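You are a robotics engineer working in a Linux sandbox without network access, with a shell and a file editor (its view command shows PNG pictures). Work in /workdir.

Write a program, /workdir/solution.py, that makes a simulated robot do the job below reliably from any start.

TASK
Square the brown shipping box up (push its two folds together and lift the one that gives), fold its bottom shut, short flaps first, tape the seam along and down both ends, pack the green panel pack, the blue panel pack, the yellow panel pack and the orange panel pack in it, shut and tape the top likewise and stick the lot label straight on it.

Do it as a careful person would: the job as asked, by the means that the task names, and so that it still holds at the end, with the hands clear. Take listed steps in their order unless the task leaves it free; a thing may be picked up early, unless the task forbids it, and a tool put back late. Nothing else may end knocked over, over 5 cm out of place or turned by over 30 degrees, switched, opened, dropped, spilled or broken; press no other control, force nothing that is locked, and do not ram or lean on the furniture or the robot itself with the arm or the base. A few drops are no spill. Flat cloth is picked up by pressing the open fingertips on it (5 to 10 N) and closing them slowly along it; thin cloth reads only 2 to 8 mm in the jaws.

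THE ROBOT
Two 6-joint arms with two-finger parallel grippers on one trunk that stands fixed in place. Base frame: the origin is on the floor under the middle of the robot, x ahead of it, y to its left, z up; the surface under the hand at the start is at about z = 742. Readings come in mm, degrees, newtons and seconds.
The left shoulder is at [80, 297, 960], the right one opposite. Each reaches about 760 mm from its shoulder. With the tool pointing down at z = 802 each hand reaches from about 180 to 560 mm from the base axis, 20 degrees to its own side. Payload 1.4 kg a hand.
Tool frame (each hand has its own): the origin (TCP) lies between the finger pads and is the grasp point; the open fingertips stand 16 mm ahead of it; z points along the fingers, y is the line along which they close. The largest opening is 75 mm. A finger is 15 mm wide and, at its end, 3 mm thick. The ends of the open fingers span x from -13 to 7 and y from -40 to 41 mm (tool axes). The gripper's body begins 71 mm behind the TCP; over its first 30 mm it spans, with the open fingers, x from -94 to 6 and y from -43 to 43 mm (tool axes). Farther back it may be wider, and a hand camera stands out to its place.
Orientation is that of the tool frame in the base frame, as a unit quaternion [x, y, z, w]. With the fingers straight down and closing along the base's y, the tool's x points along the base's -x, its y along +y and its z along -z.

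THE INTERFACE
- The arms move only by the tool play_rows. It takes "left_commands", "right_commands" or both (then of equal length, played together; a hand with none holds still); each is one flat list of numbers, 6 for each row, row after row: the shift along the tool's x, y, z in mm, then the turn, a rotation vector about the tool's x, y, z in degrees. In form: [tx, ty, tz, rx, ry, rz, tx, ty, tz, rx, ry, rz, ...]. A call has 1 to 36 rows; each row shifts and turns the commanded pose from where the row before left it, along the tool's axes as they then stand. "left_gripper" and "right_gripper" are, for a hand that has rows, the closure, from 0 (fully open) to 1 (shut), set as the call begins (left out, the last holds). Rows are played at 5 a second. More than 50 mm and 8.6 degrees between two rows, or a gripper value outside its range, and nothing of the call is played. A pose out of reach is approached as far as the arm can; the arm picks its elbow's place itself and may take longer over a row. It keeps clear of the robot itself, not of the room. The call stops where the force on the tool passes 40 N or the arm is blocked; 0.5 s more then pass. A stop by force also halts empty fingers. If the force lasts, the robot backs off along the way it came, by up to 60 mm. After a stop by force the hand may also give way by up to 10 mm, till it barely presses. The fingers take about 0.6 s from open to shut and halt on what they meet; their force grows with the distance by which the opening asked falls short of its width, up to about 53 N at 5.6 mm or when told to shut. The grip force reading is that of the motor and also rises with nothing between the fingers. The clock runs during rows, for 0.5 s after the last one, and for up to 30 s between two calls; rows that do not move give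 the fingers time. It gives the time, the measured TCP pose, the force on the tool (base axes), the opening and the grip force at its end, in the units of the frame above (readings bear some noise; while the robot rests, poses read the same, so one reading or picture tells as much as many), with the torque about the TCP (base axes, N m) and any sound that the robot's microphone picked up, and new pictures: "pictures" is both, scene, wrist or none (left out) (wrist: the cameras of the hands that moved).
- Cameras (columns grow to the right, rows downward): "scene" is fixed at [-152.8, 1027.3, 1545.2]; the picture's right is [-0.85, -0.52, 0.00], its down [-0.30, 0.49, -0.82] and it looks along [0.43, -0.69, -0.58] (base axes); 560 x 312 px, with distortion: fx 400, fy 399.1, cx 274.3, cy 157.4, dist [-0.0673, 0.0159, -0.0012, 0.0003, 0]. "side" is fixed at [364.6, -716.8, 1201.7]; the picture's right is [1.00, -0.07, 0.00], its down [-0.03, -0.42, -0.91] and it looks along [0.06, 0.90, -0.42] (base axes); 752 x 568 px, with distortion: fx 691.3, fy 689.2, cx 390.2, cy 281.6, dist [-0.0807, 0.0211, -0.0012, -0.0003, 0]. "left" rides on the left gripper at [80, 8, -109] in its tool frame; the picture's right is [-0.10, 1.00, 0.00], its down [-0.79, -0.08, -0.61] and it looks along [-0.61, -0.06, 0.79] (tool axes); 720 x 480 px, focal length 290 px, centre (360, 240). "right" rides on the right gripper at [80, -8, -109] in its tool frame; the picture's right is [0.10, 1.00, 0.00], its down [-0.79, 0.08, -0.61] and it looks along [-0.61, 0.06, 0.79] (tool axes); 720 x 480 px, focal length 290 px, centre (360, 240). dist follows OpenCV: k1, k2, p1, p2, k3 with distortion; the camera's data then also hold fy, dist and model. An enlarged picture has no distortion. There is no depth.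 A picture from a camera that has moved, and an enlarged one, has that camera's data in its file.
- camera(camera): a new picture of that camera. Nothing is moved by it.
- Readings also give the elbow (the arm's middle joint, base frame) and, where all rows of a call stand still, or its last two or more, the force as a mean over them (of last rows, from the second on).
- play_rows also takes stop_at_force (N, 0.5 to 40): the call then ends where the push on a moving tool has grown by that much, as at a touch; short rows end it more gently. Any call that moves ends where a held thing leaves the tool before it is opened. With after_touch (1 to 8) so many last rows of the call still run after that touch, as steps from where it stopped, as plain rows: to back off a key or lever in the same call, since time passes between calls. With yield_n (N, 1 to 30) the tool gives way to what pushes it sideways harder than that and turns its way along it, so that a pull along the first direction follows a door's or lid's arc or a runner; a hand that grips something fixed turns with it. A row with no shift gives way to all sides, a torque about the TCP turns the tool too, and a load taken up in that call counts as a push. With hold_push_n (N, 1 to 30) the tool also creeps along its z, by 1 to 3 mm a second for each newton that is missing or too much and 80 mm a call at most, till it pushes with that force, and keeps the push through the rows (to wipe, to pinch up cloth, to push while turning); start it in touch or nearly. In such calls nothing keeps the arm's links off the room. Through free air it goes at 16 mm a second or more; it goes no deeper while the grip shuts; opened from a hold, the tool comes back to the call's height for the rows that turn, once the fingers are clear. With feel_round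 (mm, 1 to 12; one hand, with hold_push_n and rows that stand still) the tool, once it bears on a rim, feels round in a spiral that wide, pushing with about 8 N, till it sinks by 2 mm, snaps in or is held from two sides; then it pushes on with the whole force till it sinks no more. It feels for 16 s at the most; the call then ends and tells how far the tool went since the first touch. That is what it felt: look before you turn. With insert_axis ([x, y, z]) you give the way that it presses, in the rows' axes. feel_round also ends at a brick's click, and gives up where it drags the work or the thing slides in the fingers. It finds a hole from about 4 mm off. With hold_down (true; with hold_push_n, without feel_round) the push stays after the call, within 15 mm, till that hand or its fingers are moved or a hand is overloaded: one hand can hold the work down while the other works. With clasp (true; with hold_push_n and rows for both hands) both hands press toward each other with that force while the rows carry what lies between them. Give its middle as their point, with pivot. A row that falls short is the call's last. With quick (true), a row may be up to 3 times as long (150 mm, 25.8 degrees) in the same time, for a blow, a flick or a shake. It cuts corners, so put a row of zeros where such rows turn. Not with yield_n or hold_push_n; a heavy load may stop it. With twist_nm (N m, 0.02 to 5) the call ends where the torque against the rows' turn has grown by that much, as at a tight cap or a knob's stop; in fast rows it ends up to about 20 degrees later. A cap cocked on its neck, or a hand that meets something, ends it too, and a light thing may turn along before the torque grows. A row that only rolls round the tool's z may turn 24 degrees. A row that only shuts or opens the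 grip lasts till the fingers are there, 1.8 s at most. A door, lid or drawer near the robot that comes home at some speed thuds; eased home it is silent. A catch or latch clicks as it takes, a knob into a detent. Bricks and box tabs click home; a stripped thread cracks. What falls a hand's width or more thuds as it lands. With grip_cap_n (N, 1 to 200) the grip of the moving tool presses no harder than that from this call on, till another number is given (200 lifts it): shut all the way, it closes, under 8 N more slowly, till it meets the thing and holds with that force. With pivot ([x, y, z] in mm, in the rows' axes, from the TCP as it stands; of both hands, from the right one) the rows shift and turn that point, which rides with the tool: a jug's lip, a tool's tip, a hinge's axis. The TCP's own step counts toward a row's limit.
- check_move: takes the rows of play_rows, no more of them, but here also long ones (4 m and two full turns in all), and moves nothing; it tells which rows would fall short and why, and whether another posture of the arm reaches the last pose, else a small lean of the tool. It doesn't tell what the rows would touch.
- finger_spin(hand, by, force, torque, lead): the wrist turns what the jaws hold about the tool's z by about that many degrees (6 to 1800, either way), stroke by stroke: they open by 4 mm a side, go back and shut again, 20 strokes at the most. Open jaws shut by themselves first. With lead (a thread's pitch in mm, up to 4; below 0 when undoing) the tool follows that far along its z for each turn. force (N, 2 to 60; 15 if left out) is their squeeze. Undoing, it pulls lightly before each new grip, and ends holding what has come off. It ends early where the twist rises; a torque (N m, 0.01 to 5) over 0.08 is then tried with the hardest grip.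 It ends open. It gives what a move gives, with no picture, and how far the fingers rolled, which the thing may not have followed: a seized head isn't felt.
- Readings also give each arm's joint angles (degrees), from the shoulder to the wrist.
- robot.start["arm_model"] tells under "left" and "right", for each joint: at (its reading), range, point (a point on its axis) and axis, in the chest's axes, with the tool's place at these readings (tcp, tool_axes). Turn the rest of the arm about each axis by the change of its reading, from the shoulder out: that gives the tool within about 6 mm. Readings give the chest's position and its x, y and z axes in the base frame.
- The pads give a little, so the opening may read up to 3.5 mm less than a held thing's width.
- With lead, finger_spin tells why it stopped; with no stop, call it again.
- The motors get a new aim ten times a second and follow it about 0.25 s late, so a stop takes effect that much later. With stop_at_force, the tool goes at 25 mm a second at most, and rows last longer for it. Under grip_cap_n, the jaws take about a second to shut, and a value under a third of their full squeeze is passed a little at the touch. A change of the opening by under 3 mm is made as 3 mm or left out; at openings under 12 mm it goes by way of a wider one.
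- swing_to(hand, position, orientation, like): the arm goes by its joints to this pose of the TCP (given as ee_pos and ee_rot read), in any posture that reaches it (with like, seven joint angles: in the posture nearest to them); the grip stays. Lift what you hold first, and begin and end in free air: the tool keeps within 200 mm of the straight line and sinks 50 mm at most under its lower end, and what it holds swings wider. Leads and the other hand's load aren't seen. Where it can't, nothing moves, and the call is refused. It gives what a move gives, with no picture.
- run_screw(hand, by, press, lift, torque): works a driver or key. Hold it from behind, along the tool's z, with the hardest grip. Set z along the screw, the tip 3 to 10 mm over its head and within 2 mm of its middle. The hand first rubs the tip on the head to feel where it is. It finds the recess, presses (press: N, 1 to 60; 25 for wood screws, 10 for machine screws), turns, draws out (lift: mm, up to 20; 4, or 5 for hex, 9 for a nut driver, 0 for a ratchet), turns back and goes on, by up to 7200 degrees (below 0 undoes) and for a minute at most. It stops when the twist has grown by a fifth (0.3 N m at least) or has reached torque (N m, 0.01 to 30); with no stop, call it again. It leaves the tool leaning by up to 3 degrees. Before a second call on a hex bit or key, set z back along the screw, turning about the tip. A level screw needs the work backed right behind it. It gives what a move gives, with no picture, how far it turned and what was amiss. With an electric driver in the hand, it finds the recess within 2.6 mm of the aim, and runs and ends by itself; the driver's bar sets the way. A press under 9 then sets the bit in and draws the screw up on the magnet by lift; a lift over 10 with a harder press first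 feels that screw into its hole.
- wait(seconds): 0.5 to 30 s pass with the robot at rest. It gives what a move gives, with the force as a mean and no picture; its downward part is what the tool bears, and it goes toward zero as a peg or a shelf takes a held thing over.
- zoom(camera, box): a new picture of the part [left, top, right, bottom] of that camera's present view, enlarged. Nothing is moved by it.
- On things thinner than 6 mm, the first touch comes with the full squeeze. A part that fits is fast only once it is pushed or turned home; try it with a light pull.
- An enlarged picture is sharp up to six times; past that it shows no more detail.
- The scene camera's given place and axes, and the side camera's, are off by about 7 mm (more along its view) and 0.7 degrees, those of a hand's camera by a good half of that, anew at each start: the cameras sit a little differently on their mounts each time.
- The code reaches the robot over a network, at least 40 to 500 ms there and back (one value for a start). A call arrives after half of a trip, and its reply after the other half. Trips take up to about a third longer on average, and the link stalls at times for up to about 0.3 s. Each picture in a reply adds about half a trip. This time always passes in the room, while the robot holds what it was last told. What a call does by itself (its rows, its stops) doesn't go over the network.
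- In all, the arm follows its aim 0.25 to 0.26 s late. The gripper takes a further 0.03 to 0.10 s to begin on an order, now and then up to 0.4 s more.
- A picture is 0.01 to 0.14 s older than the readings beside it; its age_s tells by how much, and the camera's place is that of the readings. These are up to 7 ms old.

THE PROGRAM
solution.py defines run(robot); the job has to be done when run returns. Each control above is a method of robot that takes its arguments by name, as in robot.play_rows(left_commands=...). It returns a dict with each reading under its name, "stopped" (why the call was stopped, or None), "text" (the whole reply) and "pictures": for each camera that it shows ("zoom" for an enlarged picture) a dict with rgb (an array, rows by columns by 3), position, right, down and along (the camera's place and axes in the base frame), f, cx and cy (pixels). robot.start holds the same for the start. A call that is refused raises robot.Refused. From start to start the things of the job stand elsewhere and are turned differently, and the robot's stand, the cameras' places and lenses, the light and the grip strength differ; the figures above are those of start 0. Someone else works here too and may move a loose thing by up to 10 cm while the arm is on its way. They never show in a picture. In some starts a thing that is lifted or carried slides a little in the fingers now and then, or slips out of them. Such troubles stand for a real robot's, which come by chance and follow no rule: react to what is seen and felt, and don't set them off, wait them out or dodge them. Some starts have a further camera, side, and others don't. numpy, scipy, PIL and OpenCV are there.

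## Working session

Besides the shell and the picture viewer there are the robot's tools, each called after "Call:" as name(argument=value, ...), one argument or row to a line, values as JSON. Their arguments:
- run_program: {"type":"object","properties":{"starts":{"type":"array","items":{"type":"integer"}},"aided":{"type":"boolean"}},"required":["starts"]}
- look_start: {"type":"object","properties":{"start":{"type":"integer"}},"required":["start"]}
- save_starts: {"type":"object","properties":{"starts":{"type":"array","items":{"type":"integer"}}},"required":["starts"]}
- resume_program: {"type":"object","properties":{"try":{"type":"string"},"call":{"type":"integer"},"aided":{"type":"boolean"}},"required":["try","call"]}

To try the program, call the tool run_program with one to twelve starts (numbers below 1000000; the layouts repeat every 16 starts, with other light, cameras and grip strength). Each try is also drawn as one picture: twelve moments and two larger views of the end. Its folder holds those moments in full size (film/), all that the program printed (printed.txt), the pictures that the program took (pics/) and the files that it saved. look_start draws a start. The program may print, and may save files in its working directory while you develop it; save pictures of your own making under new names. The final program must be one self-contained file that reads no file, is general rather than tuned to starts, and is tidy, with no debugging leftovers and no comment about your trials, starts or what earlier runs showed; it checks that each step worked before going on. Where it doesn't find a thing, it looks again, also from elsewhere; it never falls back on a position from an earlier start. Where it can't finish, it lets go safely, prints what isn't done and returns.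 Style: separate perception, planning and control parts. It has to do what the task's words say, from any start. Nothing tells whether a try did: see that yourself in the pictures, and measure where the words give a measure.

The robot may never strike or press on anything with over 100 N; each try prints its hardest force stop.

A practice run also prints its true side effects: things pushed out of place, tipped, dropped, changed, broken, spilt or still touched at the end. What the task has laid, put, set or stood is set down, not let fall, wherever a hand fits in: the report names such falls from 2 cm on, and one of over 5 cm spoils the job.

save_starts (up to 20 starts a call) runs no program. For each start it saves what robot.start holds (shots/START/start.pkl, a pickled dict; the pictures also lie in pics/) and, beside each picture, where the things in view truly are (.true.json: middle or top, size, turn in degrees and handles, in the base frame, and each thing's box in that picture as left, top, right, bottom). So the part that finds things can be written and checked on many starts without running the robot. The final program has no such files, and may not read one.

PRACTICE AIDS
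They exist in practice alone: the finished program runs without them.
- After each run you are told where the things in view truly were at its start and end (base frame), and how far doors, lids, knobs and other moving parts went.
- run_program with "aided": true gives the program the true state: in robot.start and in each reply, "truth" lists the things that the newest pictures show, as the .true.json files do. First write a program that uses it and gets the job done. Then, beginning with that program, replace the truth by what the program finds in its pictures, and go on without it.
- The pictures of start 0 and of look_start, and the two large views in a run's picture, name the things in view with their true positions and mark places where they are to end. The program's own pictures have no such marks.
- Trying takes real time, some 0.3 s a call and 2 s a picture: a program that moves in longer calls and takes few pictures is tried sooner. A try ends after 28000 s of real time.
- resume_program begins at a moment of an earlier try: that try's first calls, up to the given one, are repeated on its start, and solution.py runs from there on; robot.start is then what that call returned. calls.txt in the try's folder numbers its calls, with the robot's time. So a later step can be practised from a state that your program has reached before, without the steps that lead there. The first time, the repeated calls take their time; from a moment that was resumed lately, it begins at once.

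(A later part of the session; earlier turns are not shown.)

```bash
cd /workdir && wc -l src/*.py
```

```text
   131 src/10_geometry.py
   109 src/20_arm.py
   128 src/25_things.py
   103 src/30_view.py
   192 src/40_calibration.py
   130 src/45_fitting.py
   151 src/47_scene.py
   310 src/55_strokes.py
   124 src/60_clearance.py
   326 src/65_planner.py
   188 src/70_control.py
   186 src/80_worker.py
   490 src/90_job.py
  2568 total
```

```bash
cd /workdir && cat src/90_job.py
```

```text
# ======================================================================================
# Control: the job
# ======================================================================================


class Job(Worker):
    """The steps of the job; each one looks before it acts and checks what it has done."""

    def __init__(self, robot):
        super().__init__(robot)
        self.spot = self.room = self.gun_home = self.label_place = None
        self.packed = []

    def steps(self):
        return [('look the table over', self.survey), ('square the box up', self.square), ('stand it bottom up', self.stand_up),
                ('fold the bottom shut', self.fold_bottom), ('tape the bottom', self.tape), ('turn the box upright', self.flip),
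                *[('pack the %s panel pack' % colour, partial(self.pack, colour)) for colour in PACK_COLOURS],
                ('fold the top shut', self.fold_top), ('tape the top', self.tape), ('put the tape gun back', self.return_gun),
                ('lay the lot label on', self.lay_label), ('press it down', self.press_label), ('take the hands clear', self.finish)]

    # ---- getting ready

    def calibrate(self):
        """Measures both arms' errors by viewing the still scene from many postures; gives the scene's points."""
        rig, postures = self.rig, np.array(CALIBRATION_POSTURES, float)
        for hand in sorted(HANDS, key=lambda hand: -SIDE[hand] * rig.tool(hand).p[1]):
            rig.arms[hand].errors[:] = 0
            rig.travel(hand, rig.arms[hand].forward(postures[0]), self.scene.blocks(), WIDEST)
        views = []
        for posture in postures:
            rig.sweep({hand: [posture] for hand in HANDS})
            views += rig.look(*HANDS)
        points, sound = calibrate_arms(rig.arms, views)
        if not sound:
            raise Setback('the arms could not be calibrated')
        return points

    def survey(self):
        self.scene.fixed = FURNITURE + [find_card(self.calibrate()), NOT_YET_SEEN[1]]
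        views = self.look_around()
        for name in self.scene:
            self.note(name, views)
        error = height_error(self.scene, views)
        for arm in self.rig.arms.values():
            arm.errors[8] -= error
        for view in views:
            view.place()
        for name in self.scene:
            self.find(name, views)
        self.scene.fixed, self.scene.table = self.scene.fixed[:-1], find_table(views)
        self.spot, self.room = self.plan.work_spot()
        self.gun_home = self.scene['tape gun'].pose

    def hand_for(self, colour):
        return 'left' if self.locate(colour).pose.p[1] > self.spot.p[1] else 'right'

    def take_pack(self, hand, colour, tilts):
        self.take(hand, colour, lambda thing: need(*self.plan.pack_grip(thing, hand, tilts), 'grip the %s' % title(colour), -10))

    def free_pack(self, hand, colour):
        """Pushes a pack away from whatever keeps the fingers from closing round it."""
        goal, motion = self.plan.freeing(self.scene[colour], hand)
        self.go(hand, motion.steps[0], 0)
        self.rig.move(hand, *motion.steps[1:], step=8)
        self.scene[colour].pose = goal
        self.face(hand, goal.p, heading(outward(hand, goal.p)), 230, 62)
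        self.find(colour, self.rig.look(hand))

    def move_pack(self, colour, room):
        """Sets a pack down out of the way, where it is easy to pick up."""
        hand = self.hand_for(colour)
        if self.plan.pack_grip(self.scene[colour], hand, ANY_TILT)[1] < -8:
            self.free_pack(hand, colour)
        self.take_pack(hand, colour, ANY_TILT)
        load = self.rig.loads[hand]
        grips = [load.grip, Pose(load.grip.p, axes(-EZ, load.grip.R[:, 0] * EX))]
        self.set_down(hand, self.plan.parking(load.thing, hand, grips, room, range(0, 360, 45)))

    def make_room(self, room):
        for name in self.plan.in_the_way(room):
            self.persist(self.turn_gun if name == 'tape gun' else partial(self.move_pack, name), np.vstack([room, self.room]))

    # ---- squaring the box up

    def square(self):
        """Opens the flat box and works its corners till they stay square."""
        box = self.see_box(sleeve(self.scene['box'].joints[0]))
        for height in (-1, -2.3, .2, -1.6, -.4, -3, -1, -2, 0):
            box, shift = self.lay_sleeve_out(box)
            if box.joints[0] < 5:
                self.part_folds(box.pose, height)
                box = self.see_box(sleeve(12))
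            else:
                self.raise_fold(box.pose, box.joints[0], shift)
                box = self.see_box(sleeve(88), box.pose @ Pose(EX * shift))
            if box.joints[0] > 82:
                return
        raise Failure('the box does not open')

    def lay_sleeve_out(self, box):
        """Draws the flat box to where both hands reach its folds, and clears the room round it."""
        for may_drag in (True, True, False):
            goal, shift, room = self.plan.squaring_plan(box.pose, self.spot, may_drag and box.joints[0] < 5)
            self.make_room(room)
            if goal is box.pose:
                return box, shift
            self.perform([Motion(hand, dragging_path(box.pose, goal, hand)) for hand in HANDS], 7)
            box = self.see_box(pose=goal)

    def part_folds(self, flat, height):
        """Pushes the folds together, harder and harder, and lifts the right one; that takes a push right on its crease."""
        rig = self.rig
        for hand, step in fold_pinch(flat, 2, 0, 12).items():
            self.go(hand, step.moved(EZ * 30), 0)
        self.confirm_box()
        height += self.feel_height(flat)

        def pinch(*how):
            left, right = fold_pinch(flat, *how).values()
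            return {'left': [left], 'right': [right.moved(EZ * height)]}

        def closing():
            return sum(rig.overshoot(hand) for hand in HANDS)
        rig.follow(pinch(2, 0, 12), step=7)
        rig.settle('right', .7)
        for force in (1, 5):
            rig.follow(pinch(2, force), step=4)
        slack = closing()
        for force in (8, 11, 14, 17, 20) if slack < 18 else ():
            rig.follow(pinch(30, force), step=4)
            if closing() > np.clip(slack, -4, 8) - 7:
                rig.follow(together([fold_raising(flat, angle, fold_lift) for angle in (50, 62)]), step=7)
                break
        rig.follow(together([fold_pinch(flat, 30, 2), fold_pinch(flat, 12, 0, 12)]), step=8)
        rig.follow({hand: [rig.target(hand).moved(EZ * 40)] for hand in HANDS})

    def feel_height(self, flat):
        """How much higher than expected the right fingertip finds the flat box's top."""
        rig = self.rig
        top = [fold_lift(flat @ Pose((-165, 0, 4.5 + above)), 2, -EZ * force) for above, force in ((20, 0), (0, 0), (0, 4))]
        rig.move('right', top[0])
        rig.move('right', *top[1:], step=6, rest=1)
        error = np.clip(-rig.overshoot('right'), -6, 6)
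        rig.move('right', top[0], fold_pinch(flat, 2, 0, 12)['right'].moved(EZ * 25))
        return error

    def raise_fold(self, flat, angle, shift):
        """Raises the right fold and bends the corners past square, so that they spring back to it."""
        strokes = squaring_strokes(flat, shift, angle)
        for hand, opening in zip(HANDS, (0, HOOK_OPENING)):
            self.go(hand, strokes['ready'][hand][0], opening)
        self.confirm_box()
        for name, stroke in strokes.items():
            self.rig.follow(stroke, step=14 if name == 'leave' else 8, rest=4 * (name == 'bend'))

    def stand_up(self):
        tube = self.see_box()
        if self.plan.both(self.plan.roll, tube.pose, self.spot, *MOVABLE)[1] < -8:
            goal = self.plan.rolling_start(tube.pose, self.spot)
            self.move_box(self.plan.align, goal, 'turn the sleeve')
            self.see_box(pose=goal)
        self.move_box(self.plan.roll, self.spot, 'stand the box up')
        standing = standing_box(UPTURNED_RIM, spread=6, variants=[partial(sleeve, 88)])
        if self.see_box(standing, at_height(self.spot, UPTURNED_RIM)) is not standing:
            raise Setback('the box has not stood up')
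        self.scene.put(standing_box(UPTURNED_RIM), standing.pose)

    def move_box(self, way, goal, what):
        motions = need(*self.plan.both(way, self.scene['box'].pose, goal, *MOVABLE), what, -8)
        self.make_room(np.vstack([self.plan.swept(motions), self.room]))
        self.perform(motions)

    def turn_box(self, yaw, tolerance):
        """Turns the standing box on the spot with a fingertip at each of two opposite corners."""
        for _ in range(ATTEMPTS):
            box = self.scene['box'].pose
            if abs(wrap(yaw - box.yaw)) < tolerance:
                return
            across = level((yaw + box.yaw) / 2 + 90)
            goal = flat_pose(box.p + across * np.clip((self.spot.p - box.p) @ across, -15, 15), yaw)
            motions, score = self.plan.both(self.plan.spin, box, goal)
            if score < 8:
                motions, score = max((motions, score), self.plan.both(self.plan.spin, box, flat_pose(box.p, yaw), ends=True),
                                     key=lambda plan: plan[1])
            self.perform(need(motions, score, 'turn the box'))
            self.see_box(pose=goal)

    def slide_box_back(self):
        self.turn_box(facing_robot(*self.scene['box'].pose.p[:2]).yaw, 8)
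        self.move_box(self.plan.shove, self.spot, 'slide the box back')
        return self.see_box(pose=at_height(self.spot, self.scene['box'].z))

    def box_on_spot(self):
        """Looks at the standing box, and slides it back to the work spot if it has strayed."""
        box = self.see_box()
        return self.slide_box_back() if at_height(self.spot, box.z).gap(box.pose)[0] > 45 else box

    def flip(self):
        self.turn_box(facing_robot(*self.see_box().pose.p[:2]).yaw, 4)
        if self.plan.both(self.plan.flip, self.scene['box'].pose, self.spot, *MOVABLE)[1] < 0:
            self.slide_box_back()
        self.move_box(self.plan.flip, self.spot, 'turn the box over')
        box = self.see_box(standing_box(UPRIGHT_RIM), at_height(self.spot, UPRIGHT_RIM)).pose
        if (tape_contrasts(at_height(box, UPTURNED_RIM), self.rig.look(*HANDS))[:9] > 2 * TAPE_CONTRAST).all():
            self.scene.put(standing_box(UPTURNED_RIM, 90, 90), at_height(box, UPTURNED_RIM))
            raise Setback('the box has not turned over')

    # ---- folding flaps

    def crease(self, box, hands, start, top):
        """Bends short flaps far down into the box, so that they spring back to about level."""
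        rig = self.rig
        rig.follow({hand: [short_flap(box, hand, a, force=np.clip((a - start) / 5, 0, 4.5) if start < 90 else 4.5)
                           for a in [*range(start, top, 10), top]] for hand in hands}, step=10, rest=3)
        rig.follow({hand: [short_flap(box, hand, a) for a in range(top - 10, 55, -10)]
                    + [short_flap(box, hand, 55, 60), short_flap(box, hand, 10, 100)] for hand in hands}, step=14)

    def fold_long(self, box, hands):
        """Folds long flaps down, the near one ahead, pressing as hard as each crease asks; tells whether they went."""
        rig, at = self.rig, partial(long_flap, box.pose)
        angles = {hand: long_flap_angles(box)[hand] for hand in hands}
        before = {hand: max(angle - 18, -10) for hand, angle in angles.items()}
        forces = dict.fromkeys(hands, 5.5)
        for hand in hands:
            self.go(hand, at(hand, before[hand], 0, 95), FLAP_OPENING[hand])
        rig.follow({hand: [at(hand, before[hand])] for hand in hands}, step=10)
        for _ in range(20):
            limits = {'left': angles.get('right', 90) / 1.3 if angles.get('right', 90) < 80 else 90, 'right': angles.get('left', 90) * 1.3}
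            aims = {hand: min(angles[hand] + 13, limits[hand] + 13, 90) for hand in hands}
            rig.follow({hand: [at(hand, aims[hand], forces[hand])] for hand in hands}, step=8)
            for hand in hands:
                lag = -rig.overshoot(hand)
                angles[hand], forces[hand] = aims[hand] - lag, forces[hand] + lag / 7
            if max(angles[hand] - aims[hand] for hand in hands) > 30 or max(forces.values()) > 13:
                break
            if min(angles.values()) > 75:
                rig.follow({hand: [at(hand, 90, forces[hand] + 1)] for hand in hands}, step=8, rest=2)
                return True
        rig.follow({hand: [at(hand, min(aims[hand], 45), radius=80), at(hand, 0, radius=110)] for hand in hands}, step=12)
        return False

    def let_flaps_go(self, box):
        self.rig.follow({hand: [long_flap(box, hand, a, max(0, a - 48) / 7) for a in range(90, 29, -10)]
                         + [long_flap(box, hand, 30, 0, 95, 70)] for hand in HANDS}, step=10)
        if self.see_box(standing_box(box.p[2], 80, 48)).joints[3:].min() < 35:
            raise Setback('a long flap has not stayed folded')

    def fold_bottom(self):
        box = self.box_on_spot()
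        if not any(long_flap_angles(box).values()):
            for hand in HANDS:
                self.go(hand, short_flap(box.pose, hand, -30, 55), 0)
            self.confirm_box()
            self.crease(box.pose, HANDS, -10, 166)
            box = self.see_box(standing_box(UPTURNED_RIM, 85, 0))
        if not self.fold_long(box, HANDS):
            raise Setback('the long flaps are blocked')
        self.let_flaps_go(box.pose)

    def fold_top(self):
        """The packs leave room to crease the right short flap only; the left one is held down till a long flap covers it."""
        rig, box = self.rig, self.box_on_spot()
        at = {'left': partial(short_flap, box.pose, 'left', aside=28), 'right': partial(short_flap, box.pose, 'right')}
        short_first = not any(long_flap_angles(box).values())
        if short_first:
            for hand in HANDS:
                self.go(hand, at[hand](-30, 55), 0)
            self.confirm_box()
            rig.follow({hand: [at[hand](a, force=np.clip(a / 5, 0, 4.5)) for a in range(-10, 91, 10)] for hand in HANDS}, step=10)
            rig.move('left', at['left'](96, 40, 5, 19), at['left'](96, 40, 14, 19), step=8)
            self.crease(box.pose, ['right'], 100, 166)
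            rig.move('left', at['left'](96, 40, 0, 25), at['left'](96, 60, 0, 30), at['left'](96, 60, 19, 30), step=8)
        if not self.fold_long(box, ['right']):
            raise Setback('the near flap is blocked')
        rig.move('right', *[long_flap(box.pose, 'right', 90, force, 38, 17) for force in (8, 19)], step=8)
        if short_first:
            rig.move('left', at['left'](90, 60, 0, 30), at['left'](60, 80, 0, 30), at['left'](10, 110), step=12)
        if not self.fold_long(box, ['left']):
            raise Setback('the far flap is blocked')
        self.let_flaps_go(box.pose)

    # ---- packing

    def pack(self, colour):
        x, y, layer = PACK_SLOTS[len(self.packed)]
        slot = x, y, MAT_Z + 2 * BOARD + (self.packed[-2].size[2] if layer else 0)
        if self.scene[colour].pose or not self.lies_in_box(colour, slot):
            if not self.lies_in_box(colour, slot, self.put_in(colour, slot)):
                raise Setback('the %s is not seen in the box' % title(colour))
        self.packed.append(self.scene.pop(colour))

    def lies_in_box(self, colour, slot, views=()):
        """Whether these views, or else a look straight down, show a pack in the box."""
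        box, top = self.scene['box'].pose, slot[2] + self.scene[colour].size[2]
        if not shows_pack(views, colour, box, top):
            self.face('right', box.p, box.yaw + 150, 270, 78)
            views = self.rig.look('right')
        return shows_pack(views, colour, box, top)

    def put_in(self, colour, slot):
        """Sets a pack down in its slot; gives a view of it from above."""
        rig, hand = self.rig, self.hand_for(colour)
        if self.plan.pack_grip(self.scene[colour], hand, UPRIGHT)[1] < 0:
            self.move_pack(colour, self.room)
        self.take_pack(hand, colour, UPRIGHT)
        box = self.see_box().pose

        def way_in():
            self.check_load(hand)
            return need(*self.plan.packing(box, hand, rig.loads[hand], slot), 'reach into the box').steps
        entry, *inside = way_in()
        self.go(hand, entry, then=inside)
        *way, low, standing = way_in()
        rig.move(hand, *way, step=12)
        rig.settle(hand)
        rig.move(hand, low, step=9)
        rig.move(hand, standing, step=4)
        if rig.tool(hand).p[2] - standing.pose.p[2] > 15:
            rig.move(hand, *way[::-1], step=12)
            raise Setback('the %s does not go down' % title(colour))
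        self.release(hand, rig.opening(hand) + 9)
        rig.move(hand, *way[::-1], step=15)
        return rig.look(hand)

    # ---- taping

    def turn_gun(self, room):
        """Lays the gun out of the way, turned so that the wrist can take it in its working grip."""
        self.take('right', 'tape gun', self.plan.carry_grip)
        load = self.check_gun()
        self.set_down('right', self.plan.parking(load.thing, 'right', [load.grip, WORK_GRIP], room, (76, 90, 104, -76, -90, -104)))

    def tape(self):
        self.box_on_spot()
        self.turn_box(TAPING_YAW, 7)
        gun = self.locate('tape gun')
        if self.plan.gripping(gun, gun.pose, 'right', WORK_GRIP) < 3:
            self.persist(self.turn_gun, self.room)
        self.take('right', 'tape gun', lambda gun: WORK_GRIP)
        self.rig.move('right', (gun.source @ WORK_GRIP).moved(EZ * GUN_LIFT), step=15)
        self.check_gun()
        box = self.see_box().pose
        self.lay_tape(box)
        self.set_down('right', gun.source)
        views = self.watch_box((box.yaw - 10, box.yaw + 140))
        box = self.find('box', views)
        self.face('right', box.pose @ (HALF_LENGTH, 0, -28), box.pose.yaw + 160, 230, 40)
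        if box.joints[3:].min() < 78 or (tape_contrasts(box.pose, views + self.rig.look('right')) < TAPE_CONTRAST).any():
            raise Setback('the tape does not run all along the seam and down both ends')

    def check_gun(self):
        if not self.check_load('right'):
            raise Setback('the tape gun has slid in the fingers')
        return self.rig.loads['right']

    def lay_tape(self, box):
        """Rolls tape up the right end, along the seam and down the left end, while the left hand holds the flaps and the box."""
        rig = self.rig
        steady = need(*self.plan.steadying(box, rig.loads['right']), 'hold the box for taping').steps
        self.go('right', taping_strokes(box, rig.loads['right'].grip)['ready'][0])
        self.check_gun()
        self.go('left', seam_hold(box, 80), WIDEST)
        rig.move('left', seam_hold(box, 45), seam_hold(box, 30, 11), seam_hold(box, 0, 11), step=8, rest=2)
        rig.grip('left', 30)
        self.scene.put(standing_box(box.p[2], 90, 90, 10), box)
        strokes = taping_strokes(box, self.check_gun().grip)
        self.roll_on(strokes['up'])
        self.roll_on(strokes['over'])
        rig.move('left', seam_hold(box), seam_hold(box, 30), step=12)
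        self.go('left', steady[0], 0)
        rig.move('left', *steady[1:], step=8)
        rig.move('right', *strokes['along'], step=8)
        self.roll_on(strokes['down'] + strokes['cut'])
        rig.move('left', *steady[1::-1], step=12)
        rig.travel('left', self.rest_pose('left'), self.scene.blocks())
        rig.move('right', *strokes['off'], step=14)

    def roll_on(self, stroke):
        """Presses the roller on where the stroke begins to press, and shifts the rest to where the surface is felt to be."""
        rig = self.rig
        pressed = next(k for k, step in enumerate(stroke) if step.push.any()) + 2
        rig.move('right', *stroke[:pressed], step=8)
        beyond = rig.overshoot('right')
        if beyond > 20:
            raise Setback('the roller finds nothing to press on')
        felt = unit(stroke[pressed].push) * np.clip(beyond, -5, 8)
        rig.move('right', *[step.moved(felt) for step in stroke[pressed:]], step=8)

    def return_gun(self):
        if moved_much(self.gun_home, self.locate('tape gun').pose, 15, 8):
            self.take('right', 'tape gun', lambda gun: self.plan.carry_grip(gun, self.gun_home))
            self.check_gun()
            if moved_much(self.gun_home, self.set_down('right', self.gun_home).pose, 25, 12):
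                raise Setback('the tape gun does not lie where it lay')

    # ---- labelling

    def lay_label(self):
        if self.label_place:
            return
        rig, box = self.rig, self.see_box().pose
        if not rig.loads['left']:
            self.peel_label(box)
        for _ in range(2):
            place, pitch = need(*self.plan.label_place(box, rig.loads['left'].grip), 'lay the label on')
            over, *lowering = label_lowering(place, pitch)
            self.square_label(over)
        self.hand_label_over(place, [pose @ rig.loads['left'].grip for pose in lowering])

    def peel_label(self, box):
        rig, where = self.rig, self.scene['lot label'].pose.p
        self.face('left', where, heading(outward('left', where)), 230, 62)
        label = self.find('lot label', rig.look('left'))
        bearing, way, tilt = need(*self.plan.label_pinch(label, box), 'take the label')
        ready, pinch, *off = peeling_path(label.pose, label_grip(bearing, way, tilt))
        self.go('left', ready, LABEL_OPENING)
        rig.settle('left')
        rig.move('left', pinch, step=8)
        rig.settle('left')
        rig.grip('left', 0)
        rig.move('left', *off, step=6)
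        rig.loads['left'] = Load(label, label_grip(bearing, way))

    def square_label(self, over):
        """Brings the label to this pose over its place, as the right camera sees it from above."""
        rig, label, grip = self.rig, self.scene['lot label'], self.rig.loads['left'].grip
        self.go('left', over @ grip)
        self.face('right', over.p, over.yaw - 130, 220, 72)
        twist = label_twist(label, rig.look('right'), rig.tool('left') @ grip.inv())
        rig.loads['left'] = twist and Load(label, twist.inv() @ grip)
        if not twist:
            raise Setback('the label is not in the fingers')
        rig.move('left', over @ rig.loads['left'].grip, step=8)
        rig.settle('left')

    def hand_label_over(self, place, lowering):
        """Lays the label down, and lets go of it while a right fingertip holds it on the box."""
        rig = self.rig
        rig.move('left', *lowering, step=5)
        rig.loads['left'], self.label_place = None, place
        try:
            dab = label_dab(place, self.come_to_dab(), 25)
            rig.move('right', *dab[1:4], step=8)
        finally:
            rig.grip('left', 8)
        near, *farther = label_leaving(lowering[-1])
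        rig.move('left', near, step=4)
        rig.move('left', *farther, step=10)
        rig.move('right', *dab[4:], step=8)

    def come_to_dab(self):
        R = need(*self.plan.dabbing(self.label_place, self.rig.spheres('left')), 'press the label on', -15)
        self.go('right', label_dab(self.label_place, R, 25)[0], 0)
        return R

    def press_label(self):
        self.go('left', self.rest_pose('left'))
        R = self.come_to_dab()
        self.rig.move('right', *[step for y in (25, 0, -30) for step in label_dab(self.label_place, R, y)], step=8)
        views = self.watch_box()
        stuck = fit_shape(self.scene['lot label'].shape, views, self.label_place)
        if not stuck.sound() or abs(wrap(stuck.pose.yaw - self.find('box', views).pose.yaw, 90)) > 8:
            raise Failure('the label does not lie straight on the box')

    def finish(self):
        for hand in HANDS:
            self.go(hand, self.rest_pose(hand))

    def give_up(self):
        """Sets down what the hands hold and takes them out of the way."""
        self.recover()
        if self.rig.loads['left']:
            self.go('left', (self.scene['lot label'].pose @ self.rig.loads['left'].grip).moved(EZ * 15))
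            self.release('left', LABEL_OPENING)
        self.finish()


def run(robot):
    job = Job(robot)
    steps = job.steps()
    try:
        while steps:
            job.persist(steps[0][1])
            steps.pop(0)
    except Failure as failure:
        print('Stopped because %s. Not done: %s.' % (failure, '; '.join(name for name, _ in steps)))
        try:
            job.persist(job.give_up)
        except Failure as failure:
            print('The hands could not be cleared because %s.' % failure)
```

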